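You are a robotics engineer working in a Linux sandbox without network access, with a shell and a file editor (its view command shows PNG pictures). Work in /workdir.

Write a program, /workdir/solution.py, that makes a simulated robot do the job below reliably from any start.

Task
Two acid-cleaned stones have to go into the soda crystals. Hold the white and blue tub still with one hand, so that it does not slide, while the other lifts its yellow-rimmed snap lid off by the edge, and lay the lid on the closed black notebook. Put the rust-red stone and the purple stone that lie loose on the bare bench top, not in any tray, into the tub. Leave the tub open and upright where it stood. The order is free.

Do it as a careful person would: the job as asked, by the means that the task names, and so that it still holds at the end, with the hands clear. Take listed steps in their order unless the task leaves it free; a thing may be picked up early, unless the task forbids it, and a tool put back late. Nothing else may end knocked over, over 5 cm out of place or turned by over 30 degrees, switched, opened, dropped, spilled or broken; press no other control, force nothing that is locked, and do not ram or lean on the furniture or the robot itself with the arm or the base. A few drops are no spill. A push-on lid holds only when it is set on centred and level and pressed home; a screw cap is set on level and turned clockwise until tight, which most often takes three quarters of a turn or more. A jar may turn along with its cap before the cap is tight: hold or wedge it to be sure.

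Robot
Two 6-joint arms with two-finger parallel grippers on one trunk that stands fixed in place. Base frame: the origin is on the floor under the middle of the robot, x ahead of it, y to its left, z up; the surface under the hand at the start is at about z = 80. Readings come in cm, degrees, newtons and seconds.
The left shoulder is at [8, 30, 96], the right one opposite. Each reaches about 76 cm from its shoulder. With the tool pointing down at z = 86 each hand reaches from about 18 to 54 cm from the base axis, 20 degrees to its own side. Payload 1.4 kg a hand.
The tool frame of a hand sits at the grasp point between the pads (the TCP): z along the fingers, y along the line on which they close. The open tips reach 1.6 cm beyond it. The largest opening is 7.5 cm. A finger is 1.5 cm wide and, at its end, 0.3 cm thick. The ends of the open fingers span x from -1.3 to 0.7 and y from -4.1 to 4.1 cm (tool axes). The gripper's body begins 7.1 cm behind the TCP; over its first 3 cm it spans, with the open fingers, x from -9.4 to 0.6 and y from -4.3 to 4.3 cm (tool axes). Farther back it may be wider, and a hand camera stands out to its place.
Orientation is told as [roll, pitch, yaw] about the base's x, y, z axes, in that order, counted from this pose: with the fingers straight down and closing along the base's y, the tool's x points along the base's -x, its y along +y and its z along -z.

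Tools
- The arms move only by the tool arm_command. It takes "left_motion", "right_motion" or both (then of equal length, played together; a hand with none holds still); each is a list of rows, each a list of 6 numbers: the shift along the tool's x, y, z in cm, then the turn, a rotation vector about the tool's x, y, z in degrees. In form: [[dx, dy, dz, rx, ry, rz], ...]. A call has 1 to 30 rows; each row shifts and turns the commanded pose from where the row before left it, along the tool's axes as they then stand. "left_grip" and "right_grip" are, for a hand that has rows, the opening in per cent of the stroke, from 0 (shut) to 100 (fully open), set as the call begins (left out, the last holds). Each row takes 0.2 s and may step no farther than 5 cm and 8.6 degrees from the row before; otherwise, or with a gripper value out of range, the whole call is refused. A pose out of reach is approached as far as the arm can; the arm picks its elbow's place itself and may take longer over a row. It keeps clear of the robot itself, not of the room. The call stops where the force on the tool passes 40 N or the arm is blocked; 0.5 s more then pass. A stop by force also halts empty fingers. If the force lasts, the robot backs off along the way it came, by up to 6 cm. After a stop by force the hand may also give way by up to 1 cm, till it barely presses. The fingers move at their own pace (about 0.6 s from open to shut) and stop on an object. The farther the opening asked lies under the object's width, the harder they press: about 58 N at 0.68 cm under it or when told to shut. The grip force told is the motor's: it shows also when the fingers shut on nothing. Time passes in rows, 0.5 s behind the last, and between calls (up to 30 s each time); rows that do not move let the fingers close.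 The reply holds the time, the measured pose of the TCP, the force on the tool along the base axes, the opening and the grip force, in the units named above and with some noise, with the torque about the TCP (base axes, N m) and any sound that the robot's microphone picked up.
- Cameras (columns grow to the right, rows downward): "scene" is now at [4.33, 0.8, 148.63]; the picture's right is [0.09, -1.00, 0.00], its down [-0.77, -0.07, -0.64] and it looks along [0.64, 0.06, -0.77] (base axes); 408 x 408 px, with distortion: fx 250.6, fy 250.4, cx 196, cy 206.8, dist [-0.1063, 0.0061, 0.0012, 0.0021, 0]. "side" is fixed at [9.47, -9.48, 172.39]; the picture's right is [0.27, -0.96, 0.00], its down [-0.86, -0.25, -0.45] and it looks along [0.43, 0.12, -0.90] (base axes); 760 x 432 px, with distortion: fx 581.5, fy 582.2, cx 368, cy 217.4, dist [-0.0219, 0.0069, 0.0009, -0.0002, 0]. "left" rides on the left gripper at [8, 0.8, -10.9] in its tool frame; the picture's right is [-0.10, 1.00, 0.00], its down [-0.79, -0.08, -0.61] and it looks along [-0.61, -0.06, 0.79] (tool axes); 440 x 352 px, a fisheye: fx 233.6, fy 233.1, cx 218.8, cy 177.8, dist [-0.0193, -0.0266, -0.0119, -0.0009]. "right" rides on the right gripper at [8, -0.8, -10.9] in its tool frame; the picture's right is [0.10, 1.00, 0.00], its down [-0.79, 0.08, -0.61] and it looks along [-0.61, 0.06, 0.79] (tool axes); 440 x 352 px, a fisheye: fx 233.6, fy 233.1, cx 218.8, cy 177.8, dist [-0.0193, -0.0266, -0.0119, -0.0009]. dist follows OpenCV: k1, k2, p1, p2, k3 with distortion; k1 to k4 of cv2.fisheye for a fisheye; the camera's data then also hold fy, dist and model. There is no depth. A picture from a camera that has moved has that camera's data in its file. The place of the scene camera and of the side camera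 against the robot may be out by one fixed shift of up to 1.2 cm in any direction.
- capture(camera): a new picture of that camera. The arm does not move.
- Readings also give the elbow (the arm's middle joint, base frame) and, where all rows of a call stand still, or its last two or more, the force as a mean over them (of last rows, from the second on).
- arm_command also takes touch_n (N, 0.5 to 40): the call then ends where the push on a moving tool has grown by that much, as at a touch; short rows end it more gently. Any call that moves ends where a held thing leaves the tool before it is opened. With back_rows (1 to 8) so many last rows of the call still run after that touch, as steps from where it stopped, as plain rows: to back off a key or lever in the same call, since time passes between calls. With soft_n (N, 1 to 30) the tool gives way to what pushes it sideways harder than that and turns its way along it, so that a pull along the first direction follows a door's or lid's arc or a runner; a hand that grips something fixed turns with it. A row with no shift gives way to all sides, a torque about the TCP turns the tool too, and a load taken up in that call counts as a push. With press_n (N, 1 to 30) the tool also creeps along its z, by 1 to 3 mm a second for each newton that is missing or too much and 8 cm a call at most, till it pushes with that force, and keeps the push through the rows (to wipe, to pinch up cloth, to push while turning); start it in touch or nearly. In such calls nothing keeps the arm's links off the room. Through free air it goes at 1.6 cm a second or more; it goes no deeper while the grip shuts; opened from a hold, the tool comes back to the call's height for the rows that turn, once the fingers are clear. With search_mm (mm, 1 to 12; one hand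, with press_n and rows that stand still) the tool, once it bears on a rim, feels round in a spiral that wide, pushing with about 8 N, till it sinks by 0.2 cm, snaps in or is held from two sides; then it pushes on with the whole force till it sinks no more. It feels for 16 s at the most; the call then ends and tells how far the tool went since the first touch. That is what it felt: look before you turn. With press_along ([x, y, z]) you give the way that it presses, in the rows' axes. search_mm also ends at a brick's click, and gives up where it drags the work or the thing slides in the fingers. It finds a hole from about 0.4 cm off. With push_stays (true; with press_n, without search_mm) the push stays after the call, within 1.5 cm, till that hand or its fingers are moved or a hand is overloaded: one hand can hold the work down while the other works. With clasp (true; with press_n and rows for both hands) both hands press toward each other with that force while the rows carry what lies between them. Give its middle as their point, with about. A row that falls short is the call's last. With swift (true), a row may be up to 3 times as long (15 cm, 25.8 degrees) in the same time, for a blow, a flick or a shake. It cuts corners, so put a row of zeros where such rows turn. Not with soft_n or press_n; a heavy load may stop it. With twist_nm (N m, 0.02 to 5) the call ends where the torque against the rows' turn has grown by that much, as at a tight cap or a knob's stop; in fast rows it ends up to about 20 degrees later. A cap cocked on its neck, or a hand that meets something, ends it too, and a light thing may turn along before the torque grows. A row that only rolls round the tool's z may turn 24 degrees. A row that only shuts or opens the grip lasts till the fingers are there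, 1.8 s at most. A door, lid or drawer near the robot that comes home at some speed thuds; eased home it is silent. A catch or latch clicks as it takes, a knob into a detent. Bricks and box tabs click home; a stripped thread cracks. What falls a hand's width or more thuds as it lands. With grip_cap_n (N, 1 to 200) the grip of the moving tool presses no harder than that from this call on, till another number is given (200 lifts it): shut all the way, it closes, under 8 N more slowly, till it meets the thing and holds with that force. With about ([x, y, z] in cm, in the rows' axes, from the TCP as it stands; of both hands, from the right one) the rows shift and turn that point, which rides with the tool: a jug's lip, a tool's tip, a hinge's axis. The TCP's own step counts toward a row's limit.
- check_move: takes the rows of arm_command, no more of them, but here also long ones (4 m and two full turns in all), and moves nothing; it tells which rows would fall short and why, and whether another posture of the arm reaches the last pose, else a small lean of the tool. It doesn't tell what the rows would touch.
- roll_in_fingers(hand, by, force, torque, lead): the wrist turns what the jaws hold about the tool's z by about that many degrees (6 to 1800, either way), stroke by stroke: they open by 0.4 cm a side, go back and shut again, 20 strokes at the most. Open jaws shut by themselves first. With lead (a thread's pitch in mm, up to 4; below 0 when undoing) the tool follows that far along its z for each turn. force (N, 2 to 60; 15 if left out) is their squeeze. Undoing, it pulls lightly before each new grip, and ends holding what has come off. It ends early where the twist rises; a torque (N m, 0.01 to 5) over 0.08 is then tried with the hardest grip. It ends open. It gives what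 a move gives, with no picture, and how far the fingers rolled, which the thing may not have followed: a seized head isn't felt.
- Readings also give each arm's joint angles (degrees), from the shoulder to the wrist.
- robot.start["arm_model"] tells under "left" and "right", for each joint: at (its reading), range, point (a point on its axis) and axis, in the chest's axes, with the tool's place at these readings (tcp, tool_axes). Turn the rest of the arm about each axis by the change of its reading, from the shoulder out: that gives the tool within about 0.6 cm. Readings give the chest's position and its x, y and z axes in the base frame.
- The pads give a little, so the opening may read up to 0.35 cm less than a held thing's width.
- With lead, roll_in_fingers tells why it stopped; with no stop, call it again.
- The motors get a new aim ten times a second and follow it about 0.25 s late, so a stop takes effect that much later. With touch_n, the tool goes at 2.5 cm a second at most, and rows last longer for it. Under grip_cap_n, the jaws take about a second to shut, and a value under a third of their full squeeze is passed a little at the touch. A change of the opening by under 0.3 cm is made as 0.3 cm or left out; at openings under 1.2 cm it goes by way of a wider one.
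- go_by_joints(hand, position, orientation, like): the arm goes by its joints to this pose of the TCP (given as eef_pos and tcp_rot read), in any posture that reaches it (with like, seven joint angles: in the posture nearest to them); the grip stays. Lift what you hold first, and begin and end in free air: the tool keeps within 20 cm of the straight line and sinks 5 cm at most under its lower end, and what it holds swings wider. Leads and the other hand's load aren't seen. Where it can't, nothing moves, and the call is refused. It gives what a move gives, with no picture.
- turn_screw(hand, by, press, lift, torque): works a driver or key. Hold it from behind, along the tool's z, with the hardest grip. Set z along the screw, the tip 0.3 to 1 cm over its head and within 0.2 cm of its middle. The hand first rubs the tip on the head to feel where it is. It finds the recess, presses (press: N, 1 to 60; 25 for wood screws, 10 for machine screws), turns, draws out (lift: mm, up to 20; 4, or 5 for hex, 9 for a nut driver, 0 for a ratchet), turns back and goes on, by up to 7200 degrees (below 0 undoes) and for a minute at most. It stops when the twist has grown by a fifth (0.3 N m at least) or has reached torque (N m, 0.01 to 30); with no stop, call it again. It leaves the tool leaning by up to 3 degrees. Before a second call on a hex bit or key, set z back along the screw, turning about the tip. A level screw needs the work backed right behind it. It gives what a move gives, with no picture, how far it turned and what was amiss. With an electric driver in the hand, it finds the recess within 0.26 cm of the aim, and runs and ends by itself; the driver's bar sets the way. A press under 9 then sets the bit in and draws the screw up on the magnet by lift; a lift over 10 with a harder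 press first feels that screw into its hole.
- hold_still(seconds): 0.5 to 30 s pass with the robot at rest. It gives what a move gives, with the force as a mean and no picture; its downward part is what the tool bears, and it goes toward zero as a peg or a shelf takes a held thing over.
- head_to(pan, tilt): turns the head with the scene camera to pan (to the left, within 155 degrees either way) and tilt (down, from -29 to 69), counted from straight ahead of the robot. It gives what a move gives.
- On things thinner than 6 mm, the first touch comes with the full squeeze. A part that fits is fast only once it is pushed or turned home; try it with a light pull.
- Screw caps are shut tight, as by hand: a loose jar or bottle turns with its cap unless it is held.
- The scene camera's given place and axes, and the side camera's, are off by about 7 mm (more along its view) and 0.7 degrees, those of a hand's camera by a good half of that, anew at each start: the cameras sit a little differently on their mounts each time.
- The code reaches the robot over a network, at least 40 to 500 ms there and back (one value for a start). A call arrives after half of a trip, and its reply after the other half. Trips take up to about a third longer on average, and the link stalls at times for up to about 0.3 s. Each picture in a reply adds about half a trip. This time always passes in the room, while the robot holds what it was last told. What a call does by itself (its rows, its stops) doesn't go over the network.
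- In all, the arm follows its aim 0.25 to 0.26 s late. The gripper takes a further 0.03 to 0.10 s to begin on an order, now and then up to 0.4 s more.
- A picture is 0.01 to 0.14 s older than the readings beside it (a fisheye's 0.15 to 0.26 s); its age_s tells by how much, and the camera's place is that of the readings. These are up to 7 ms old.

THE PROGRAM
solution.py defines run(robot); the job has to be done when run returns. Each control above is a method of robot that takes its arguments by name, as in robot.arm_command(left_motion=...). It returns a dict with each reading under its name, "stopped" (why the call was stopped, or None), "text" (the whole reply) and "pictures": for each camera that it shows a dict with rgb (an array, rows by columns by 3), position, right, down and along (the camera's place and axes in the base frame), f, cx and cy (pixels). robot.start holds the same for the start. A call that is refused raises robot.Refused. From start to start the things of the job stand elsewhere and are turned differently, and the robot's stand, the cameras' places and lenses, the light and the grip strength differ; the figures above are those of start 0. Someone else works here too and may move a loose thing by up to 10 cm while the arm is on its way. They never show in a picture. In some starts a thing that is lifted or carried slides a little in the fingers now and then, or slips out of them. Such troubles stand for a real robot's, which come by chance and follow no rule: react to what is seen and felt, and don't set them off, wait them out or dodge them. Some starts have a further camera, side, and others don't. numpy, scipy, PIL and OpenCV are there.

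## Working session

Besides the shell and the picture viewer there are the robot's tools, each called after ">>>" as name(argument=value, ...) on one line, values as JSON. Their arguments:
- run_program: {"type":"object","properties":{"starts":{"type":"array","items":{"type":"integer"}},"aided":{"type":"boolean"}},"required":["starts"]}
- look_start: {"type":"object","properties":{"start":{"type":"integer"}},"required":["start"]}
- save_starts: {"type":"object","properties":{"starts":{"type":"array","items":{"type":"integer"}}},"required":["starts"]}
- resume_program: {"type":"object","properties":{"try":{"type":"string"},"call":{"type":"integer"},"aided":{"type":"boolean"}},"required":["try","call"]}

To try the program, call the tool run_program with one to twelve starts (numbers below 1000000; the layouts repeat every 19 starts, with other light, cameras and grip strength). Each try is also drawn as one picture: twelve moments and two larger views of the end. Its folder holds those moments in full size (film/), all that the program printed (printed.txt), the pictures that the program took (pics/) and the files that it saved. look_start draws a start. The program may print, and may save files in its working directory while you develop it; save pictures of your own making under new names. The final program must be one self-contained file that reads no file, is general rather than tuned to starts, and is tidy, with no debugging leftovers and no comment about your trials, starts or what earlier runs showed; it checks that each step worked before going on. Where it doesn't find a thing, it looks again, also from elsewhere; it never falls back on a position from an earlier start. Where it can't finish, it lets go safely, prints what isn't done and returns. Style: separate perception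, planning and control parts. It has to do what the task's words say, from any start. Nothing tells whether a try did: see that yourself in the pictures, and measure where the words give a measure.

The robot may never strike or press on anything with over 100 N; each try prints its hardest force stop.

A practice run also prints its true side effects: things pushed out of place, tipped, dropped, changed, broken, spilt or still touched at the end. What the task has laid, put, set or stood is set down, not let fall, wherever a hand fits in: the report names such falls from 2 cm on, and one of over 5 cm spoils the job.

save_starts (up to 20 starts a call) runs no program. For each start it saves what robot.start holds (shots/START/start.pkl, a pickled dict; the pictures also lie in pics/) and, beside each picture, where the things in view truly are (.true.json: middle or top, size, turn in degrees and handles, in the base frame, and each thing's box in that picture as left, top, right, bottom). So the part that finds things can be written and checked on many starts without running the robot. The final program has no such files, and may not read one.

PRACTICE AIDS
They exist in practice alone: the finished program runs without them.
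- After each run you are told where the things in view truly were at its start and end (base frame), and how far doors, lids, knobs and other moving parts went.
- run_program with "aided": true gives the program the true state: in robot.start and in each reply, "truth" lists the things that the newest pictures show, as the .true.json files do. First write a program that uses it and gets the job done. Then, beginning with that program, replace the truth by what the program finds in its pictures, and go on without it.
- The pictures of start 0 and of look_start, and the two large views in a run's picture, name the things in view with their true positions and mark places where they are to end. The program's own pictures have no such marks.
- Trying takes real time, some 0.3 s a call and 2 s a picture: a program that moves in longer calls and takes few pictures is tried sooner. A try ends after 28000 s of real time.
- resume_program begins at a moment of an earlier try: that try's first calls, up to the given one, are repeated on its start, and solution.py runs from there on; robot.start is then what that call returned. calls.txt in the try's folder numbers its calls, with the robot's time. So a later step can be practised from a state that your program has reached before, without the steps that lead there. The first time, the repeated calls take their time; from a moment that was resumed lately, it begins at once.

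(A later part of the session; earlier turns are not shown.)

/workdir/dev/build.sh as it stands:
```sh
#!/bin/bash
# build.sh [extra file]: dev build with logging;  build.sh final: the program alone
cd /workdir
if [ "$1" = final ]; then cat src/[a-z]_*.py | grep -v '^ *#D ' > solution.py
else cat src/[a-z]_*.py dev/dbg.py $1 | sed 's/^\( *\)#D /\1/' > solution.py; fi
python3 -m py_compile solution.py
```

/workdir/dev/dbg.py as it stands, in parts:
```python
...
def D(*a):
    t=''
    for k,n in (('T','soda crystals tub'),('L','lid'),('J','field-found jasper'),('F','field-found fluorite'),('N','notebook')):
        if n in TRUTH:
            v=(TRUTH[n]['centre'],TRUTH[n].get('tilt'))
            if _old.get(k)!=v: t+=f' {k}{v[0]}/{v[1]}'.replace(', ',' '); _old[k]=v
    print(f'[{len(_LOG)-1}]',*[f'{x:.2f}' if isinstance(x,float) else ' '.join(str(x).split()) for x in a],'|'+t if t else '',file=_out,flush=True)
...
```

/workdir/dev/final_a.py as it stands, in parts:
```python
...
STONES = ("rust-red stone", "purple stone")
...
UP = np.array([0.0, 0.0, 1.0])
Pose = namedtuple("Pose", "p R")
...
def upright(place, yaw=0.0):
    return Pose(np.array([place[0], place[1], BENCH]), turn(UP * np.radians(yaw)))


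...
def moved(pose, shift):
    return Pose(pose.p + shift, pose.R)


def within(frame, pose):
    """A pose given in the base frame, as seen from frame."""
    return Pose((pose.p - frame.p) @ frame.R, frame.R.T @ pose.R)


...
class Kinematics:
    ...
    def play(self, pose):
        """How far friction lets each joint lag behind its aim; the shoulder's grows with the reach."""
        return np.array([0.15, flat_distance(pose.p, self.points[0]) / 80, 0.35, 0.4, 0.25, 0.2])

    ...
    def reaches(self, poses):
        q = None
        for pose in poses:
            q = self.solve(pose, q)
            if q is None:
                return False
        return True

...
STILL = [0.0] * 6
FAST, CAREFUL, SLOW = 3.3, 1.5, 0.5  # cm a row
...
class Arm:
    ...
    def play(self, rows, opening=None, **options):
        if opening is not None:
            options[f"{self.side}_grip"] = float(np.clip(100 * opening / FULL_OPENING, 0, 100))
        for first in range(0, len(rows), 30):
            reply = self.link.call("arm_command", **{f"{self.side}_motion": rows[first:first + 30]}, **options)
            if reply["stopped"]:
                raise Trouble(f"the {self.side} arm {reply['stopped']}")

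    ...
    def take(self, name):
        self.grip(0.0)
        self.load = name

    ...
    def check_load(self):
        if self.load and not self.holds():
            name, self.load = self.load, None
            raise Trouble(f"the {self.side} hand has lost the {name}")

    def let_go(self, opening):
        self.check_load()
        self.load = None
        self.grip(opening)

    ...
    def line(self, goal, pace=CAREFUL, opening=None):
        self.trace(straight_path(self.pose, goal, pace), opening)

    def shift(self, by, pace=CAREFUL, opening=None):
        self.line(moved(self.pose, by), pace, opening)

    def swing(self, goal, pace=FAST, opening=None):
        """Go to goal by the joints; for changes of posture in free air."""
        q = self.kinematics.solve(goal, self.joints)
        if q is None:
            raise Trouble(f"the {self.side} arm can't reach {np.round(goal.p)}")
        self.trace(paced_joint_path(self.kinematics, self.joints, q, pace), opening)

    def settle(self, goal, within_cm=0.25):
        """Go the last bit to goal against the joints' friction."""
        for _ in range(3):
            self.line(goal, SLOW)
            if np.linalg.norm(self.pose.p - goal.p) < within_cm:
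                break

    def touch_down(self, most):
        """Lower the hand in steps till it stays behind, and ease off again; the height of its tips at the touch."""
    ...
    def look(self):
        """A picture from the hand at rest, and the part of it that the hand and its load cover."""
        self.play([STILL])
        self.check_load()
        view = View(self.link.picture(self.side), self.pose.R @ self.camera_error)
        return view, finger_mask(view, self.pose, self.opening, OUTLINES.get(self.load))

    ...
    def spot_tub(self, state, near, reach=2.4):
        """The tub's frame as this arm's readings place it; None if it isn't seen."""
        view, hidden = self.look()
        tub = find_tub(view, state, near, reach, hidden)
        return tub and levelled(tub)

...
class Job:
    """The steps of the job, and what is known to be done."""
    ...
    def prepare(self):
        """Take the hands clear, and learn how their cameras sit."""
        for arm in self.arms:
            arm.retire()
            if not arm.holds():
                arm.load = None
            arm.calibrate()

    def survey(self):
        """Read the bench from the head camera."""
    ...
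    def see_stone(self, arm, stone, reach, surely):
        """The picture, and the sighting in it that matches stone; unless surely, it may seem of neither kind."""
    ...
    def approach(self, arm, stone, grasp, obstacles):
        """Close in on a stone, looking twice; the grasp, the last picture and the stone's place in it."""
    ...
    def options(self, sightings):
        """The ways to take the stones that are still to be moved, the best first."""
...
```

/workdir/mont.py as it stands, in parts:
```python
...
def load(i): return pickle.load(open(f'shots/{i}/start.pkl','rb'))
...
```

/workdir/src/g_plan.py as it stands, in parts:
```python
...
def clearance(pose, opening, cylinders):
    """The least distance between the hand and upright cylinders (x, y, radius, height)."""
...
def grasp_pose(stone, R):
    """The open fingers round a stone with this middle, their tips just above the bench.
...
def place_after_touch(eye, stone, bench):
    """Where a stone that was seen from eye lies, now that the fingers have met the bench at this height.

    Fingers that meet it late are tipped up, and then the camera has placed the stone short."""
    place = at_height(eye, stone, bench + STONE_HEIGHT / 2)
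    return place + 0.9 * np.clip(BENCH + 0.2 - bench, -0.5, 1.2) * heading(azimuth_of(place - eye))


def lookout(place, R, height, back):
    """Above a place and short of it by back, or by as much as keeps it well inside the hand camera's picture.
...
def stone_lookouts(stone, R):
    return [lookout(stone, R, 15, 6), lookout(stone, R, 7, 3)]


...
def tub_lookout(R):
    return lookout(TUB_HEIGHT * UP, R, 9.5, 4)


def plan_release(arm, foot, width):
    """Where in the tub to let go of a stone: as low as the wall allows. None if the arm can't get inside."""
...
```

```bash
cd /workdir; cat src/b_view.py; sed -n 1,95p src/c_bench.py; grep -n -A32 "^def finger_mask" src/d_tub.py;  grep -n -A40 "^def camera_error" src/d_tub.py
```

```text
# ======================================================================================
# Perception
# ======================================================================================

class View:
    """A picture with the place and lens of its camera."""

    def __init__(self, picture, shift=0.0):
        self.rgb = np.asarray(picture["rgb"]).astype(np.float32)
        self.p = np.array(picture["position"], float) + shift
        self.R = Rotation.from_matrix(np.c_[picture["right"], picture["down"], picture["along"]]).as_matrix()
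        self.focal = np.array([picture["f"], picture.get("fy", picture["f"])])
        self.centre = np.array([picture["cx"], picture["cy"]])
        self.dist = np.r_[picture.get("dist", []), np.zeros(5)]
        self.fisheye = picture.get("model") == "fisheye"

    def project(self, points):
        """Pixels of base-frame points; what lies outside the lens's field lands outside the picture."""
        local, k = (np.asarray(points, float) - self.p) @ self.R, self.dist
        x, y, z = local[..., 0], local[..., 1], local[..., 2]
        radius = np.hypot(x, y) + 1e-9
        angle = np.arctan2(radius, z)
        if self.fisheye:
            a2 = angle ** 2
            gain = angle * (1 + a2 * (k[0] + a2 * (k[1] + a2 * (k[2] + a2 * k[3])))) / radius
            u, v = x * gain, y * gain
        else:
            x, y = x / np.maximum(z, 1e-3), y / np.maximum(z, 1e-3)
            r2 = np.minimum(x * x + y * y, 4.0)
            gain = 1 + r2 * (k[0] + r2 * (k[1] + r2 * k[4]))
            u = x * gain + 2 * k[2] * x * y + k[3] * (r2 + 2 * x * x)
            v = y * gain + k[2] * (r2 + 2 * y * y) + 2 * k[3] * x * y
        pixels = np.stack([u, v], -1) * self.focal + self.centre
        return np.where((angle < 1.0)[..., None], pixels, -99.0)

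    def ray(self, pixel):
        """Roughly, the direction in which a pixel looks."""
        return unit(self.R @ np.r_[(pixel - self.centre) / self.focal, 1])

    def sees(self, pixels, border=3):
        size = np.array(self.rgb.shape[1::-1])
        return ((pixels > border) & (pixels < size - 1 - border)).all(-1)


def sample(image, pixels):
    """Values of image at an array of (column, row) pairs; zero outside."""
    pixels = np.asarray(pixels, np.float32)
    flat = pixels.reshape(-1, 2)
    flat = np.vstack([flat, np.zeros((-len(flat) % 512, 2), np.float32)]).reshape(-1, 512, 2)
    values = cv2.remap(image, flat[..., 0], flat[..., 1], cv2.INTER_LINEAR, borderMode=cv2.BORDER_CONSTANT)
    return values.reshape((-1,) + image.shape[2:])[:pixels.size // 2].reshape(pixels.shape[:-1] + image.shape[2:])


def hull_mask(view, points, grow=0):
    """The pixels that the convex body spanned by points covers."""
    pixels = view.project(points)
    return filled_hull(view, pixels[pixels[:, 0] != -99.0], grow)


def filled_hull(view, pixels, grow):
    mask = np.zeros(view.rgb.shape[:2], np.uint8)
    if len(pixels) >= 3:
        hull = cv2.convexHull(np.round(pixels).astype(np.int32))
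        cv2.fillConvexPoly(mask, hull, 1)
        cv2.polylines(mask, [hull], True, 1, 2 * grow + 1)
    return mask > 0


def circle(radius, height=0.0, count=36):
    return radius * heading(np.linspace(0, 360, count, endpoint=False)) + UP * height


def finger_mask(view, tool, opening, load=None):
    """The pixels of a hand's camera that its own gripper covers, and the load spanned by points in tool axes."""
    parts = [[(x, y, z) for x in (-9.4, 0.8) for y in (-5.5, 0, 5.5) for z in (-6.3, -8)]]
    for side in (-1, 1):
        outline = [(0.7, 0.35, 1.6), (-0.9, 0.35, 1.6), (0.7, 2.5, -5.0), (-6.3, 0.5, -4.0), (-9.0, 0.5, -6.3), (0.7, 2.5, -6.5)]
        parts.append([(x, side * (opening / 2 + y), z) for x, thick, z in outline for y in (0, thick)])
    if load is not None:
        parts.append(load)
    return np.any([hull_mask(view, tool.p + np.array(part) @ tool.R.T, 3) for part in parts], axis=0)


def tub_mask(view, foot, grow=0.0):
    return hull_mask(view, foot + np.vstack([circle(TUB_FOOT_R + grow), circle(LID_R + grow, LID_TOP)]), 1)


def camera_error(view, tool, opening):
    """How far a hand's camera sits from where it is said to, in tool axes, from its two fingertips."""
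    tips = tool.p + np.array([(0.5, side * (opening / 2 + 0.15), 1.6) for side in (-1, 1)]) @ tool.R.T
    zoom, reach, found = 4, 30, []
    offsets = np.arange(-reach, reach, 1 / zoom)
    window = np.stack(np.meshgrid(offsets, offsets), -1)
    for expected in view.project(tips):
        grey = cv2.GaussianBlur(sample(view.rgb, expected + window).mean(-1), (0, 0), 0.5 * zoom)
        dark, light = np.percentile(grey, 2), np.median(grey[:reach])
        labels, _ = ndimage.label(grey < (dark + light) / 2)
        bottom = labels[-1][labels[-1] > 0]
        if light - dark < 40 or not len(bottom):
            return None
        rows, columns = np.nonzero(labels == np.bincount(bottom).argmax())
        if rows.min() == 0:
            return None
        found.append(expected + [offsets[columns[rows < rows.min() + 2 * zoom]].mean(), offsets[rows.min()]])
    fit = least_squares(lambda error: (view.project(tips - tool.R @ error) - found).ravel(), np.zeros(3), diff_step=1e-3)
    return fit.x if np.linalg.norm(fit.x) < 3.0 and abs(fit.fun).max() < 1.5 else None


class TopView:
    """A picture laid onto a level plane; the grid's rows run along y and so along the wood's grain.

    Stretch takes the grid's own lengths, in which all its shapes are measured, to those on the plane."""

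    def __init__(self, view, height, middle, reach, cell, hidden=None, stretch=np.eye(2)):
        grid = np.stack(np.meshgrid(*(np.arange(-r, r, cell) for r in reach), indexing="ij"), -1)
        self.cell, self.eye, self.shrink = cell, view.p, np.linalg.inv(stretch)
        self.points = np.dstack([grid @ stretch.T + middle[:2], np.full(grid.shape[:2], height)])
        pixels = view.project(self.points)
        self.valid = view.sees(pixels)
        if hidden is not None:
            self.valid &= sample(hidden.astype(np.float32), pixels) < 0.1
        self.rgb = sample(cv2.GaussianBlur(view.rgb, (0, 0), 0.6), pixels)
        logs = np.log(cv2.GaussianBlur(self.rgb, (0, 0), 1.3) + 4)
        self.light, self.green, self.blue = logs.mean(-1), logs[..., 1] - logs[..., 0], logs[..., 2] - logs[..., 1]
        reddish = self.valid & (self.green < -0.25)
        yellowness = self.green - self.blue
        self.wood_light, wood_yellowness = np.median([self.light[reddish], yellowness[reddish]], 1) if reddish.any() else (4, 0)
        pale = self.light > self.wood_light + 0.85
        self.foreign = self.valid & (pale | (self.green > -0.12) | (yellowness > wood_yellowness + 0.24))
        self.wood = self.valid & ~self.foreign

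    def distance(self, place):
        return np.linalg.norm((self.points - place)[..., :2] @ self.shrink.T, axis=-1)

    def mean_within(self, values, outer, inner=-1.0):
        """At each cell, the mean of values over a disc or a ring round it."""
        steps = np.arange(-int(outer / self.cell), int(outer / self.cell) + 1) * self.cell
        distance = np.hypot(*np.meshgrid(steps, steps))
        kernel = ((distance <= outer) & (distance > inner)).astype(np.float32)
        return cv2.filter2D(values.astype(np.float32), -1, kernel / kernel.sum(), borderType=cv2.BORDER_CONSTANT)

    def peak(self, score):
        index = np.unravel_index(score.argmax(), score.shape)
        return self.points[index], score[index]

    def bare_round(self):
        """At each cell, the share of wood in what is seen round a stone that lay there."""
```

```bash
cd /workdir; python3 - <<'E'
import pickle,numpy as np,sys
sys.path.insert(0,'dev')
for n in (32,33,34,35):
    d=pickle.load(open(f'runs/063_start245/cap{n:03d}.pkl','rb'))
    print(n,d['cam'],len(d['truth']))
    for t in d['truth']:
        if 'fluorite' in t['name'] or n==34: print('  ',t)
E
df -h /workdir | tail -1; nproc
```

```text
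32 right 16
   {'name': 'field-found fluorite', 'centre': [64.1, -12.4, 81.4], 'size': [4.2, 3.6, 2.8], 'yaw': 164.0, 'tilt': 0, 'foot_top_z': [80.0, 82.8]}
33 right 16
   {'name': 'field-found fluorite', 'centre': [64.1, -12.4, 81.4], 'size': [4.2, 3.6, 2.8], 'yaw': 164.0, 'tilt': 0, 'foot_top_z': [80.0, 82.8]}
34 right 16
   {'name': 'soda crystals tub', 'centre': [42.6, 12.7, 85.4], 'size': [11.0, 11.0, 10.7], 'yaw': 175.0, 'tilt': 0, 'foot_top_z': [80.0, 90.7]}
   {'name': 'field-found jasper', 'centre': [43.5, 12.2, 83.1], 'size': [4.8, 3.5, 2.8], 'yaw': -133.0, 'tilt': 3, 'foot_top_z': [81.6, 84.6]}
   {'name': 'field-found fluorite', 'centre': [64.1, -12.4, 81.4], 'size': [4.2, 3.6, 2.8], 'yaw': 164.0, 'tilt': 0, 'foot_top_z': [80.0, 82.8]}
   {'name': 'steel pin magnet', 'centre': [74.0, -19.0, 81.3], 'size': [2.2, 2.2, 2.6], 'yaw': -90.0, 'tilt': 0, 'foot_top_z': [80.0, 82.6]}
   {'name': 'porcelain streak plate', 'centre': [74.0, -7.0, 80.3], 'size': [6.5, 5.0, 0.6], 'yaw': -90.0, 'tilt': 0, 'foot_top_z': [80.0, 80.6]}
   {'name': 'field-found quartz', 'centre': [89.6, -10.4, 81.8], 'size': [5.0, 3.5, 2.8], 'yaw': -90.0, 'tilt': 0, 'foot_top_z': [80.4, 83.2]}
   {'name': 'pale amethyst', 'centre': [75.9, 10.9, 82.9], 'size': [5.3, 4.1, 4.1], 'yaw': -90.0, 'tilt': 0, 'foot_top_z': [80.8, 84.9]}
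   {'name': 'big amethyst cluster', 'centre': [71.2, 12.7, 82.9], 'size': [8.9, 6.0, 4.2], 'yaw': -90.0, 'tilt': 0, 'foot_top_z': [80.8, 85.0]}
   {'name': 'small dark amethyst', 'centre': [78.3, 10.1, 81.8], 'size': [3.6, 2.2, 2.1], 'yaw': -90.0, 'tilt': 0, 'foot_top_z': [80.8, 82.9]}
   {'name': 'white plastic tray', 'centre': [93.0, -15.0, 81.2], 'size': [20.0, 15.0, 2.5], 'yaw': -90.0, 'tilt': 0, 'foot_top_z': [80.0, 82.5]}
   {'name': 'nail brush', 'centre': [71.0, -41.0, 81.7], 'size': [9.5, 3.6, 3.4], 'yaw': -80.0, 'tilt': 0, 'foot_top_z': [80.0, 83.4]}
   {'name': 'grey and purple jasper', 'centre': [81.9, 12.2, 82.2], 'size': [7.8, 6.1, 2.7], 'yaw': -90.0, 'tilt': 0, 'foot_top_z': [80.8, 83.6]}
   {'name': 'long dark amethyst', 'centre': [75.5, 15.9, 82.4], 'size': [8.5, 6.8, 3.2], 'yaw': -90.0, 'tilt': 0, 'foot_top_z': [80.8, 84.0]}
   {'name': 'lid', 'centre': [51.9, 34.4, 81.8], 'size': [11.8, 11.8, 1.0], 'yaw': -166.0, 'tilt': 0, 'foot_top_z': [81.3, 82.2]}
   {'name': 'field-found agate', 'centre': [96.4, -19.4, 81.8], 'size': [5.1, 3.4, 2.8], 'yaw': -90.0, 'tilt': 0, 'foot_top_z': [80.4, 83.2]}
   {'name': 'pink jasper note', 'centre': [85.4, 12.2, 80.8], 'corners': [[88.8, 11.9, 80.8], [85.0, 15.2, 80.8], [82.2, 13.3, 80.8], [84.3, 8.3, 80.8]], 'top_z': 80.8, 'own_corners': [[83.0, 14.9, 80.8], [84.0, 8.6, 80.8], [87.9, 10.2, 80.8], [88.5, 13.8, 80.8]], 'lies_open': 1.0}
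35 right 16
   {'name': 'field-found fluorite', 'centre': [63.3, -13.1, 83.1], 'size': [4.2, 3.6, 2.8], 'yaw': -178.0, 'tilt': 3, 'foot_top_z': [81.6, 84.7]}
/dev/vda        252G  5.2G   76G   7% /
2
```

```bash
cd /workdir; cat > dev/x6.py <<'E'

def run(robot):
    job=Job(robot); recs=[]
    for arm,kind in product(job.arms,STONES):
        name='field-found '+('fluorite' if kind.startswith('purple') else 'jasper')
        true=lambda: np.array(TRUTH[name]['centre'])
        try:
            job.prepare(); job.survey(); job.tried=[]
            o=[o for o in job.options(job.scene.stones) if o.arm is arm and o.stone.kind==kind and o.grasp.merit>-4]
            if not o: continue
            _,stone,_,grasp,obstacles,_=o[0]
            grasp,view,place=job.approach(arm,stone,grasp,obstacles)
            rec=dict(side=arm.side,kind=kind,R=grasp.R,cam=arm.camera_error,looks={(7,3):(len(_LOG)-1,view.p,place,tuple(arm.pose))})
            for h,b in ((7,0),(5.5,-3),(5,0)):
                pose=lookout(place,grasp.R,h,b)
                if arm.kinematics.reaches([pose]) and clearance(pose,grasp.opening,obstacles)>0.5:
                    arm.line(pose)
                    try:
                        v,s=job.see_stone(arm,stone._replace(place=place),3.5,False); rec['looks'][h,b]=(len(_LOG)-1,v.p,s.place,tuple(arm.pose))
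                    except Trouble as t: D('miss',h,b); rec['looks'][h,b]=(len(_LOG)-1,None,None,tuple(arm.pose))
            arm.line(moved(grasp_pose(place,grasp.R),2.4*UP))
            rec['bench']=bench=arm.touch_down(5.5)
            place=place_after_touch(view.p,place,bench)
            arm.line(moved(grasp_pose(place,grasp.R),0.5*UP),SLOW)
            arm.settle(grasp_pose(place,grasp.R))
            arm.look(); rec.update(at=len(_LOG)-1,before=tuple(arm.pose),true0=true(),yaw=TRUTH[name]['yaw'],size=TRUTH[name]['size'])
            arm.take(kind); rec.update(after=tuple(arm.pose),true1=true(),w=arm.opening); recs.append(rec)
            job.origin=Pose(place,grasp.R)
            arm.shift(3*UP,SLOW); arm.look(); rec['held']=len(_LOG)-1
            for pose in stone_lookouts(place,grasp.R)[::-1]: arm.line(pose)
            rec['roll']=[]
            for n,s in ((2,1),(4,-1),(2,1)):
                arm.play([[0,0,0,0,0,20.0*s]]*n+[STILL]); rec['roll'].append((tuple(arm.pose),true()))
            rec['w2']=arm.opening; arm.check_load()
            release=plan_release(arm.kinematics,job.scene.foot,arm.opening)
            if release:
                arm.swing(moved(tub_lookout(release.pose.R),job.scene.foot),2.2)
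                tub=arm.spot_tub('shut',upright(job.scene.foot),5.5)
                if tub:
                    P=within(tub,arm.pose); rec['H']=(true()-np.array(TRUTH['soda crystals tub']['centre'])+UP*5.35-P.p)@P.R
            arm.swing(stone_lookouts(place,grasp.R)[0],2.2); arm.line(moved(grasp_pose(place,grasp.R),2.5*UP)); arm.line(grasp_pose(place,grasp.R),SLOW)
            rec['w3']=arm.opening; arm.let_go(grasp.opening)
        except Trouble as t: print(t)
        _pk.dump(recs,open('recs.pkl','wb'))
E
dev/build.sh dev/x6.py
```

```text
(no output)
```

>>> run_program(starts=[245,234,206,209,238,139,236,240], aided=true)

```text
start 245: the program ran to its end; ended at 197 s after 159 calls; force stops 0; side effects: none; picture: runs/067_start245/film.png
truly, at the start (base frame, cm): soda crystals tub middle [42.3, 13.0, 85.4], turned 176.0 degrees; field-found jasper middle [46.5, -10.2, 81.4], turned -144.0 degrees; field-found fluorite middle [64.1, -12.4, 81.4], turned 164.0 degrees; notebook middle [52.0, 35.0, 80.6], turned -90.0 degrees; lid middle [42.3, 13.0, 90.6], turned 176.0 degrees; microfibre cloth middle [53.1, -55.1, 80.3], its own corners [[36.5, -38.1, 80.3], [36.3, -70.5, 80.4], [68.6, -71.3, 80.3], [68.8, -39.0, 80.5]], 100% lying open; green stilbite note middle [71.2, 28.4, 80.8], its own corners [[69.0, 31.4, 80.8], [68.9, 25.6, 80.8], [74.1, 26.7, 80.8], [73.8, 30.5, 80.8]], 100% lying open; peach stilbite on basalt middle [71.8, 28.2, 82.0], turned -90.0 degrees; red agate geode middle [71.5, 35.5, 81.9], turned -90.0 degrees; nail brush middle [71.0, -41.0, 81.7], turned -80.0 degrees; green bismuth note middle [72.4, 22.0, 80.8], its own corners [[70.1, 24.3, 80.9], [69.6, 20.1, 80.8], [74.8, 19.3, 80.8], [74.6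, 24.8, 80.8]], 100% lying open; narrow geode half middle [72.6, 38.2, 81.7], turned -90.0 degrees; bismuth crystal middle [72.2, 20.6, 81.6], turned -90.0 degrees; dark blue dyed geode half middle [71.1, 44.9, 81.7], turned -90.0 degrees; big amethyst cluster middle [71.2, 12.7, 82.9], turned -90.0 degrees; pink geodes note middle [72.5, 45.3, 80.8], its own corners [[69.6, 47.6, 80.8], [70.4, 42.7, 80.8], [74.7, 42.7, 80.8], [75.5, 47.6, 80.8]], 100% lying open
truly, at the end (base frame, cm): soda crystals tub middle [42.3, 13.0, 85.4], turned 176.0 degrees; field-found jasper middle [46.8, -11.2, 81.4], turned -145.0 degrees; field-found fluorite middle [64.1, -12.9, 81.4], turned -176.0 degrees; porcelain streak plate middle [74.0, -7.0, 80.3], turned -90.0 degrees; steel pin magnet middle [74.0, -19.0, 81.3], turned -90.0 degrees; field-found quartz middle [89.6, -10.4, 81.8], turned -90.0 degrees; pale amethyst middle [75.9, 10.9, 82.9], turned -90.0 degrees; big amethyst cluster middle [71.2, 12.7, 82.9], turned -90.0 degrees; small dark amethyst middle [78.3, 10.1, 81.8], turned -90.0 degrees; white plastic tray middle [93.0, -15.0, 81.2], turned -90.0 degrees; nail brush middle [71.0, -41.0, 81.7], turned -80.0 degrees; grey and purple jasper middle [81.9, 12.2, 82.2], turned -90.0 degrees; long dark amethyst middle [75.5, 15.9, 82.4], turned -90.0 degrees; lid middle [42.3, 13.0, 90.6], turned 176.0 degrees; pink jasper note middle [85.4, 12.2, 80.8], its own corners [[83.0, 14.9, 80.8], [84.0, 8.6, 80.8], [87.9, 10.2, 80.8], [88.5, 13.8, 80.8]], 100% lying open; field-found agate middle [96.4, -19.4, 81.8], turned -90.0 degrees

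start 234: the program ran to its end; ended at 248 s after 148 calls; force stops 0; side effects: none; picture: runs/067_start234/film.png
truly, at the start (base frame, cm): soda crystals tub middle [64.0, 15.7, 85.4], turned 73.0 degrees; field-found jasper middle [58.4, 1.6, 81.4], turned 88.0 degrees; field-found fluorite middle [68.9, -12.8, 81.4], turned 9.0 degrees; notebook middle [57.0, 35.0, 80.6], turned -90.0 degrees; lid middle [64.0, 15.7, 90.6], turned 73.0 degrees; microfibre cloth middle [58.1, -55.1, 80.3], its own corners [[41.5, -38.1, 80.3], [41.3, -70.5, 80.4], [73.6, -71.3, 80.3], [73.8, -39.0, 80.5]], 100% lying open; green stilbite note middle [76.2, 28.4, 80.8], its own corners [[74.0, 31.4, 80.8], [73.9, 25.6, 80.8], [79.1, 26.7, 80.8], [78.8, 30.5, 80.8]], 100% lying open; small bismuth bar middle [75.3, 19.9, 81.2], turned -90.0 degrees; peach stilbite on basalt middle [76.8, 28.2, 82.0], turned -90.0 degrees; red agate geode middle [76.5, 35.5, 81.9], turned -90.0 degrees; nail brush middle [76.0, -41.0, 81.7], turned -80.0 degrees; green bismuth note middle [77.4, 22.0, 80.8], its own corners [[75.1, 24.3, 80.9], [74.6, 20.1, 80.8], [79.8, 19.3, 80.8], [79.6, 24.8, 80.8]], 100% lying open; narrow geode half middle [77.6, 38.2, 81.7], turned -90.0 degrees; bismuth crystal middle [77.2, 20.6, 81.6], turned -90.0 degrees; dark blue dyed geode half middle [76.1, 44.9, 81.7], turned -90.0 degrees; big amethyst cluster middle [76.2, 12.7, 82.9], turned -90.0 degrees
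truly, at the end (base frame, cm): soda crystals tub middle [64.0, 15.7, 85.4], turned 73.0 degrees; field-found jasper middle [58.0, 1.7, 81.4], turned 112.0 degrees; field-found fluorite middle [68.8, -12.9, 81.4], turned 15.0 degrees; porcelain streak plate middle [79.0, -7.0, 80.3], turned -90.0 degrees; steel pin magnet middle [79.0, -19.0, 81.3], turned -90.0 degrees; field-found quartz middle [94.6, -10.4, 81.8], turned -90.0 degrees; pale amethyst middle [80.9, 10.9, 82.9], turned -90.0 degrees; big amethyst cluster middle [76.2, 12.7, 82.9], turned -90.0 degrees; small dark amethyst middle [83.3, 10.1, 81.8], turned -90.0 degrees; white plastic tray middle [98.0, -15.0, 81.2], turned -90.0 degrees; nail brush middle [76.0, -41.0, 81.7], turned -80.0 degrees; lid middle [64.0, 15.7, 90.6], turned 73.0 degrees; grey and purple jasper middle [86.9, 12.2, 82.2], turned -90.0 degrees; long dark amethyst middle [80.5, 15.9, 82.4], turned -90.0 degrees; notebook middle [57.0, 35.0, 80.6], turned -90.0 degrees; field-found agate middle [101.4, -19.4, 81.8], turned -90.0 degrees

start 206: the program ran to its end; ended at 214 s after 154 calls; force stops 0; side effects: none; picture: runs/067_start206/film.png
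truly, at the start (base frame, cm): soda crystals tub middle [43.9, 0.2, 85.4], turned 39.0 degrees; field-found jasper middle [48.9, -12.2, 81.4], turned -157.0 degrees; field-found fluorite middle [62.3, -3.4, 81.4], turned 168.0 degrees; notebook middle [47.0, 30.0, 80.6], turned -90.0 degrees; red agate geode middle [66.5, 30.5, 81.9], turned -90.0 degrees; green stilbite note middle [66.2, 23.4, 80.8], its own corners [[64.0, 26.4, 80.8], [63.9, 20.6, 80.8], [69.1, 21.7, 80.8], [68.8, 25.5, 80.8]], 100% lying open; peach stilbite on basalt middle [66.8, 23.2, 82.0], turned -90.0 degrees; narrow geode half middle [67.6, 33.2, 81.7], turned -90.0 degrees; dark blue dyed geode half middle [66.1, 39.9, 81.7], turned -90.0 degrees; lid middle [43.9, 0.2, 90.6], turned 39.0 degrees; small bismuth bar middle [65.3, 14.9, 81.2], turned -90.0 degrees; pink geodes note middle [67.5, 40.3, 80.8], its own corners [[64.6, 42.6, 80.8], [65.4, 37.7, 80.8], [69.7, 37.7, 80.8], [70.5, 42.6, 80.8]], 100% lying open; steel pin magnet middle [69.0, -24.0, 81.3], turned -90.0 degrees; green bismuth note middle [67.4, 17.0, 80.8], its own corners [[65.1, 19.3, 80.9], [64.6, 15.1, 80.8], [69.8, 14.3, 80.8], [69.6, 19.8, 80.8]], 100% lying open; nail brush middle [66.0, -46.0, 81.7], turned -80.0 degrees; bismuth crystal middle [67.2, 15.6, 81.6], turned -90.0 degrees
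truly, at the end (base frame, cm): soda crystals tub middle [43.9, 0.2, 85.4], turned 39.0 degrees; field-found jasper middle [49.6, -13.1, 81.4], turned -160.0 degrees; field-found fluorite middle [64.1, -2.5, 81.4], turned -164.0 degrees; porcelain streak plate middle [69.0, -12.0, 80.3], turned -90.0 degrees; big amethyst cluster middle [66.2, 7.7, 82.9], turned -90.0 degrees; pale amethyst middle [70.9, 5.9, 82.9], turned -90.0 degrees; small dark amethyst middle [73.3, 5.1, 81.8], turned -90.0 degrees; long dark amethyst middle [70.5, 10.9, 82.4], turned -90.0 degrees; small bismuth bar middle [65.3, 14.9, 81.2], turned -90.0 degrees; grey and purple jasper middle [76.9, 7.2, 82.2], turned -90.0 degrees; bismuth crystal middle [67.2, 15.6, 81.6], turned -90.0 degrees; lid middle [43.9, 0.2, 90.6], turned 39.0 degrees; green bismuth note middle [67.4, 17.0, 80.8], its own corners [[65.1, 19.3, 80.9], [64.6, 15.1, 80.8], [69.8, 14.3, 80.8], [69.6, 19.8, 80.8]], 100% lying open; pink jasper note middle [80.4, 7.2, 80.8], its own corners [[78.0, 9.9, 80.8], [79.0, 3.6, 80.8], [82.9, 5.2, 80.8], [83.5, 8.8, 80.8]], 100% lying open; steel pin magnet middle [69.0, -24.0, 81.3], turned -90.0 degrees; alabaster slab middle [70.9, 17.0, 81.4], turned -90.0 degrees

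start 209: the program ran to its end; ended at 261 s after 199 calls; force stops 0; side effects: none; picture: runs/067_start209/film.png
truly, at the start (base frame, cm): soda crystals tub middle [44.2, 16.5, 85.4], turned 25.0 degrees; field-found jasper middle [51.2, 4.4, 81.4], turned -169.0 degrees; field-found fluorite middle [54.9, -4.7, 81.4], turned 132.0 degrees; lid middle [44.2, 16.5, 90.6], turned 25.0 degrees; notebook middle [47.0, 40.0, 80.6], turned -90.0 degrees; microfibre cloth middle [48.1, -50.1, 80.3], its own corners [[31.5, -33.1, 80.3], [31.3, -65.5, 80.4], [63.6, -66.3, 80.3], [63.8, -34.0, 80.5]], 100% lying open; small bismuth bar middle [65.3, 24.9, 81.2], turned -90.0 degrees; nail brush middle [66.0, -36.0, 81.7], turned -80.0 degrees; green stilbite note middle [66.2, 33.4, 80.8], its own corners [[64.0, 36.4, 80.8], [63.9, 30.6, 80.8], [69.1, 31.7, 80.8], [68.8, 35.5, 80.8]], 100% lying open; peach stilbite on basalt middle [66.8, 33.2, 82.0], turned -90.0 degrees; green bismuth note middle [67.4, 27.0, 80.8], its own corners [[65.1, 29.3, 80.9], [64.6, 25.1, 80.8], [69.8, 24.3, 80.8], [69.6, 29.8, 80.8]], 100% lying open; bismuth crystal middle [67.2, 25.6, 81.6], turned -90.0 degrees; red agate geode middle [66.5, 40.5, 81.9], turned -90.0 degrees; big amethyst cluster middle [66.2, 17.7, 82.9], turned -90.0 degrees; narrow geode half middle [67.6, 43.2, 81.7], turned -90.0 degrees; alabaster slab middle [70.9, 27.0, 81.4], turned -90.0 degrees
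truly, at the end (base frame, cm): soda crystals tub middle [44.2, 16.5, 85.4], turned 25.0 degrees; field-found jasper middle [51.7, 4.7, 81.4], turned -159.0 degrees; field-found fluorite middle [55.9, -4.0, 81.4], turned 133.0 degrees; porcelain streak plate middle [69.0, -2.0, 80.3], turned -90.0 degrees; steel pin magnet middle [69.0, -14.0, 81.3], turned -90.0 degrees; big amethyst cluster middle [66.2, 17.7, 82.9], turned -90.0 degrees; pale amethyst middle [70.9, 15.9, 82.9], turned -90.0 degrees; lid middle [44.2, 16.5, 90.6], turned 25.0 degrees; small dark amethyst middle [73.3, 15.1, 81.8], turned -90.0 degrees; field-found quartz middle [84.6, -5.4, 81.8], turned -90.0 degrees; long dark amethyst middle [70.5, 20.9, 82.4], turned -90.0 degrees; grey and purple jasper middle [76.9, 17.2, 82.2], turned -90.0 degrees; small bismuth bar middle [65.3, 24.9, 81.2], turned -90.0 degrees; bismuth crystal middle [67.2, 25.6, 81.6], turned -90.0 degrees; pink jasper note middle [80.4, 17.2, 80.8], its own corners [[78.0, 19.9, 80.8], [79.0, 13.6, 80.8], [82.9, 15.2, 80.8], [83.5, 18.8, 80.8]], 100% lying open; white plastic tray middle [88.0, -10.0, 81.2], turned -90.0 degrees

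start 238: the program ran to its end; ended at 223 s after 164 calls; force stops 0; side effects: none; picture: runs/067_start238/film.png
truly, at the start (base frame, cm): soda crystals tub middle [50.5, 13.0, 85.4], turned 133.0 degrees; field-found jasper middle [55.6, -19.7, 81.4], turned -109.0 degrees; field-found fluorite middle [54.9, -7.2, 81.4], turned 121.0 degrees; notebook middle [52.0, 30.0, 80.6], turned -90.0 degrees; lid middle [50.5, 13.0, 90.6], turned 133.0 degrees; red agate geode middle [71.5, 30.5, 81.9], turned -90.0 degrees; green stilbite note middle [71.2, 23.4, 80.8], its own corners [[69.0, 26.4, 80.8], [68.9, 20.6, 80.8], [74.1, 21.7, 80.8], [73.8, 25.5, 80.8]], 100% lying open; dark blue dyed geode half middle [71.1, 39.9, 81.7], turned -90.0 degrees; peach stilbite on basalt middle [71.8, 23.2, 82.0], turned -90.0 degrees; narrow geode half middle [72.6, 33.2, 81.7], turned -90.0 degrees; microfibre cloth middle [53.1, -60.1, 80.3], its own corners [[36.5, -43.1, 80.3], [36.3, -75.5, 80.4], [68.6, -76.3, 80.3], [68.8, -44.0, 80.5]], 100% lying open; steel pin magnet middle [74.0, -24.0, 81.3], turned -90.0 degrees; pink geodes note middle [72.5, 40.3, 80.8], its own corners [[69.6, 42.6, 80.8], [70.4, 37.7, 80.8], [74.7, 37.7, 80.8], [75.5, 42.6, 80.8]], 100% lying open; nail brush middle [71.0, -46.0, 81.7], turned -80.0 degrees; green bismuth note middle [72.4, 17.0, 80.8], its own corners [[70.1, 19.3, 80.9], [69.6, 15.1, 80.8], [74.8, 14.3, 80.8], [74.6, 19.8, 80.8]], 100% lying open; bismuth crystal middle [72.2, 15.6, 81.6], turned -90.0 degrees
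truly, at the end (base frame, cm): soda crystals tub middle [50.5, 13.0, 85.4], turned 133.0 degrees; field-found jasper middle [55.8, -19.5, 81.4], turned -109.0 degrees; field-found fluorite middle [55.1, -7.2, 81.4], turned 121.0 degrees; porcelain streak plate middle [74.0, -12.0, 80.3], turned -90.0 degrees; big amethyst cluster middle [71.2, 7.7, 82.9], turned -90.0 degrees; lid middle [50.5, 13.0, 90.6], turned 133.0 degrees; pale amethyst middle [75.9, 5.9, 82.9], turned -90.0 degrees; steel pin magnet middle [74.0, -24.0, 81.3], turned -90.0 degrees; small dark amethyst middle [78.3, 5.1, 81.8], turned -90.0 degrees; long dark amethyst middle [75.5, 10.9, 82.4], turned -90.0 degrees; bismuth crystal middle [72.2, 15.6, 81.6], turned -90.0 degrees; green bismuth note middle [72.4, 17.0, 80.8], its own corners [[70.1, 19.3, 80.9], [69.6, 15.1, 80.8], [74.8, 14.3, 80.8], [74.6, 19.8, 80.8]], 100% lying open; grey and purple jasper middle [81.9, 7.2, 82.2], turned -90.0 degrees; alabaster slab middle [75.9, 17.0, 81.4], turned -90.0 degrees; pink jasper note middle [85.4, 7.2, 80.8], its own corners [[83.0, 9.9, 80.8], [84.0, 3.6, 80.8], [87.9, 5.2, 80.8], [88.5, 8.8, 80.8]], 100% lying open; green magnesite note middle [77.3, 18.1, 80.8], its own corners [[74.3, 20.3, 80.9], [75.0, 15.6, 80.8], [79.0, 14.8, 80.8], [79.9, 20.7, 80.8]], 100% lying open

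start 139: the program ran to its end; ended at 133 s after 92 calls; force stops 0; side effects: none; picture: runs/067_start139/film.png
truly, at the start (base frame, cm): soda crystals tub middle [64.0, 15.7, 85.4], turned 73.0 degrees; field-found jasper middle [58.4, 1.6, 81.4], turned 88.0 degrees; field-found fluorite middle [68.9, -12.8, 81.4], turned 9.0 degrees; notebook middle [57.0, 35.0, 80.6], turned -90.0 degrees; lid middle [64.0, 15.7, 90.6], turned 73.0 degrees; microfibre cloth middle [58.1, -55.1, 80.3], its own corners [[41.5, -38.1, 80.3], [41.3, -70.5, 80.4], [73.6, -71.3, 80.3], [73.8, -39.0, 80.5]], 100% lying open; green stilbite note middle [76.2, 28.4, 80.8], its own corners [[74.0, 31.4, 80.8], [73.9, 25.6, 80.8], [79.1, 26.7, 80.8], [78.8, 30.5, 80.8]], 100% lying open; small bismuth bar middle [75.3, 19.9, 81.2], turned -90.0 degrees; peach stilbite on basalt middle [76.8, 28.2, 82.0], turned -90.0 degrees; red agate geode middle [76.5, 35.5, 81.9], turned -90.0 degrees; nail brush middle [76.0, -41.0, 81.7], turned -80.0 degrees; green bismuth note middle [77.4, 22.0, 80.8], its own corners [[75.1, 24.3, 80.9], [74.6, 20.1, 80.8], [79.8, 19.3, 80.8], [79.6, 24.8, 80.8]], 100% lying open; narrow geode half middle [77.6, 38.2, 81.7], turned -90.0 degrees; bismuth crystal middle [77.2, 20.6, 81.6], turned -90.0 degrees; dark blue dyed geode half middle [76.1, 44.9, 81.7], turned -90.0 degrees; big amethyst cluster middle [76.2, 12.7, 82.9], turned -90.0 degrees
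truly, at the end (base frame, cm): soda crystals tub middle [64.1, 15.9, 85.4], turned 72.0 degrees; field-found jasper middle [65.0, 6.2, 81.4], turned 159.0 degrees; field-found fluorite middle [69.0, -13.2, 81.4], turned 11.0 degrees; steel pin magnet middle [79.0, -19.0, 81.3], turned -90.0 degrees; porcelain streak plate middle [79.0, -7.0, 80.3], turned -90.0 degrees; field-found quartz middle [94.6, -10.4, 81.8], turned -90.0 degrees; pale amethyst middle [80.9, 10.9, 82.9], turned -90.0 degrees; big amethyst cluster middle [76.2, 12.7, 82.9], turned -90.0 degrees; small dark amethyst middle [83.3, 10.1, 81.8], turned -90.0 degrees; nail brush middle [76.0, -41.0, 81.7], turned -80.0 degrees; white plastic tray middle [98.0, -15.0, 81.2], turned -90.0 degrees; lid middle [64.1, 15.9, 90.6], turned 72.0 degrees; grey and purple jasper middle [86.9, 12.2, 82.2], turned -90.0 degrees; long dark amethyst middle [80.5, 15.9, 82.4], turned -90.0 degrees; notebook middle [57.0, 35.0, 80.6], turned -90.0 degrees; field-found agate middle [101.4, -19.4, 81.8], turned -90.0 degrees
the left arm stopped in row 5 (left hand): the held thing left the tool; the commanded pose is now the measured one

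start 236: the program ran to its end; ended at 209 s after 154 calls; force stops 0; side effects: none; picture: runs/067_start236/film.png
truly, at the start (base frame, cm): soda crystals tub middle [49.1, 3.1, 85.4], turned -16.0 degrees; field-found jasper middle [47.5, -15.0, 81.4], turned 105.0 degrees; field-found fluorite middle [68.7, -11.7, 81.4], turned 174.0 degrees; notebook middle [52.0, 35.0, 80.6], turned -90.0 degrees; lid middle [49.1, 3.1, 90.6], turned -16.0 degrees; microfibre cloth middle [53.1, -55.1, 80.3], its own corners [[36.5, -38.1, 80.3], [36.3, -70.5, 80.4], [68.6, -71.3, 80.3], [68.8, -39.0, 80.5]], 100% lying open; green stilbite note middle [71.2, 28.4, 80.8], its own corners [[69.0, 31.4, 80.8], [68.9, 25.6, 80.8], [74.1, 26.7, 80.8], [73.8, 30.5, 80.8]], 100% lying open; peach stilbite on basalt middle [71.8, 28.2, 82.0], turned -90.0 degrees; red agate geode middle [71.5, 35.5, 81.9], turned -90.0 degrees; small bismuth bar middle [70.3, 19.9, 81.2], turned -90.0 degrees; nail brush middle [71.0, -41.0, 81.7], turned -80.0 degrees; green bismuth note middle [72.4, 22.0, 80.8], its own corners [[70.1, 24.3, 80.9], [69.6, 20.1, 80.8], [74.8, 19.3, 80.8], [74.6, 24.8, 80.8]], 100% lying open; narrow geode half middle [72.6, 38.2, 81.7], turned -90.0 degrees; bismuth crystal middle [72.2, 20.6, 81.6], turned -90.0 degrees; dark blue dyed geode half middle [71.1, 44.9, 81.7], turned -90.0 degrees; big amethyst cluster middle [71.2, 12.7, 82.9], turned -90.0 degrees
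truly, at the end (base frame, cm): soda crystals tub middle [49.1, 3.1, 85.4], turned -16.0 degrees; field-found jasper middle [47.0, -16.0, 81.4], turned 100.0 degrees; field-found fluorite middle [68.7, -11.9, 81.4], turned 176.0 degrees; porcelain streak plate middle [74.0, -7.0, 80.3], turned -90.0 degrees; steel pin magnet middle [74.0, -19.0, 81.3], turned -90.0 degrees; field-found quartz middle [89.6, -10.4, 81.8], turned -90.0 degrees; pale amethyst middle [75.9, 10.9, 82.9], turned -90.0 degrees; small dark amethyst middle [78.3, 10.1, 81.8], turned -90.0 degrees; big amethyst cluster middle [71.2, 12.7, 82.9], turned -90.0 degrees; white plastic tray middle [93.0, -15.0, 81.2], turned -90.0 degrees; lid middle [49.1, 3.1, 90.6], turned -16.0 degrees; grey and purple jasper middle [81.9, 12.2, 82.2], turned -90.0 degrees; long dark amethyst middle [75.5, 15.9, 82.4], turned -90.0 degrees; field-found agate middle [96.4, -19.4, 81.8], turned -90.0 degrees; nail brush middle [71.0, -41.0, 81.7], turned -80.0 degrees; red banded jasper middle [87.3, 12.3, 82.3], turned -90.0 degrees

start 240: the program ran to its end; ended at 252 s after 161 calls; force stops 0; side effects: field fluorite on the floor; picture: runs/067_start240/film.png
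truly, at the start (base frame, cm): soda crystals tub middle [44.1, 16.7, 85.4], turned 76.0 degrees; field-found jasper middle [37.5, -9.1, 81.4], turned -104.0 degrees; field-found fluorite middle [52.9, -5.7, 81.4], turned 117.0 degrees; notebook middle [47.0, 35.0, 80.6], turned -90.0 degrees; lid middle [44.1, 16.7, 90.6], turned 76.0 degrees; microfibre cloth middle [48.1, -55.1, 80.3], its own corners [[31.5, -38.1, 80.3], [31.3, -70.5, 80.4], [63.6, -71.3, 80.3], [63.8, -39.0, 80.5]], 100% lying open; green stilbite note middle [66.2, 28.4, 80.8], its own corners [[64.0, 31.4, 80.8], [63.9, 25.6, 80.8], [69.1, 26.7, 80.8], [68.8, 30.5, 80.8]], 100% lying open; peach stilbite on basalt middle [66.8, 28.2, 82.0], turned -90.0 degrees; red agate geode middle [66.5, 35.5, 81.9], turned -90.0 degrees; small bismuth bar middle [65.3, 19.9, 81.2], turned -90.0 degrees; nail brush middle [66.0, -41.0, 81.7], turned -80.0 degrees; green bismuth note middle [67.4, 22.0, 80.8], its own corners [[65.1, 24.3, 80.9], [64.6, 20.1, 80.8], [69.8, 19.3, 80.8], [69.6, 24.8, 80.8]], 100% lying open; narrow geode half middle [67.6, 38.2, 81.7], turned -90.0 degrees; bismuth crystal middle [67.2, 20.6, 81.6], turned -90.0 degrees; dark blue dyed geode half middle [66.1, 44.9, 81.7], turned -90.0 degrees; steel pin magnet middle [69.0, -19.0, 81.3], turned -90.0 degrees
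truly, at the end (base frame, cm): soda crystals tub middle [44.1, 16.7, 85.4], turned 76.0 degrees; field-found jasper middle [37.6, -9.2, 81.4], turned -89.0 degrees; field-found fluorite middle [50.6, 70.9, 1.2], turned -48.0 degrees; nail brush middle [66.0, -41.0, 81.7], turned -80.0 degrees; microfibre cloth middle [48.1, -55.1, 80.3], its own corners [[31.5, -38.1, 80.3], [31.3, -70.5, 80.4], [63.6, -71.3, 80.3], [63.8, -39.0, 80.5]], 100% lying open; steel pin magnet middle [69.0, -19.0, 81.3], turned -90.0 degrees; lid middle [44.1, 16.7, 90.6], turned 76.0 degrees; measuring jug middle [80.0, -62.0, 87.2], turned -90.0 degrees; notebook middle [47.0, 35.0, 80.6], turned -90.0 degrees; porcelain streak plate middle [69.0, -7.0, 80.3], turned -90.0 degrees; red agate geode middle [66.5, 35.5, 81.9], turned -90.0 degrees; white plastic tray middle [88.0, -15.0, 81.2], turned -90.0 degrees; field-found agate middle [91.4, -19.4, 81.8], turned -90.0 degrees; field-found quartz middle [84.6, -10.4, 81.8], turned -90.0 degrees; narrow geode half middle [67.6, 38.2, 81.7], turned -90.0 degrees; dark blue dyed geode half middle [66.1, 44.9, 81.7], turned -90.0 degrees
the left arm stopped in row 3 (left hand): the held thing left the tool; the commanded pose is now the measured one
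the purple stone isn't where it was seen
```

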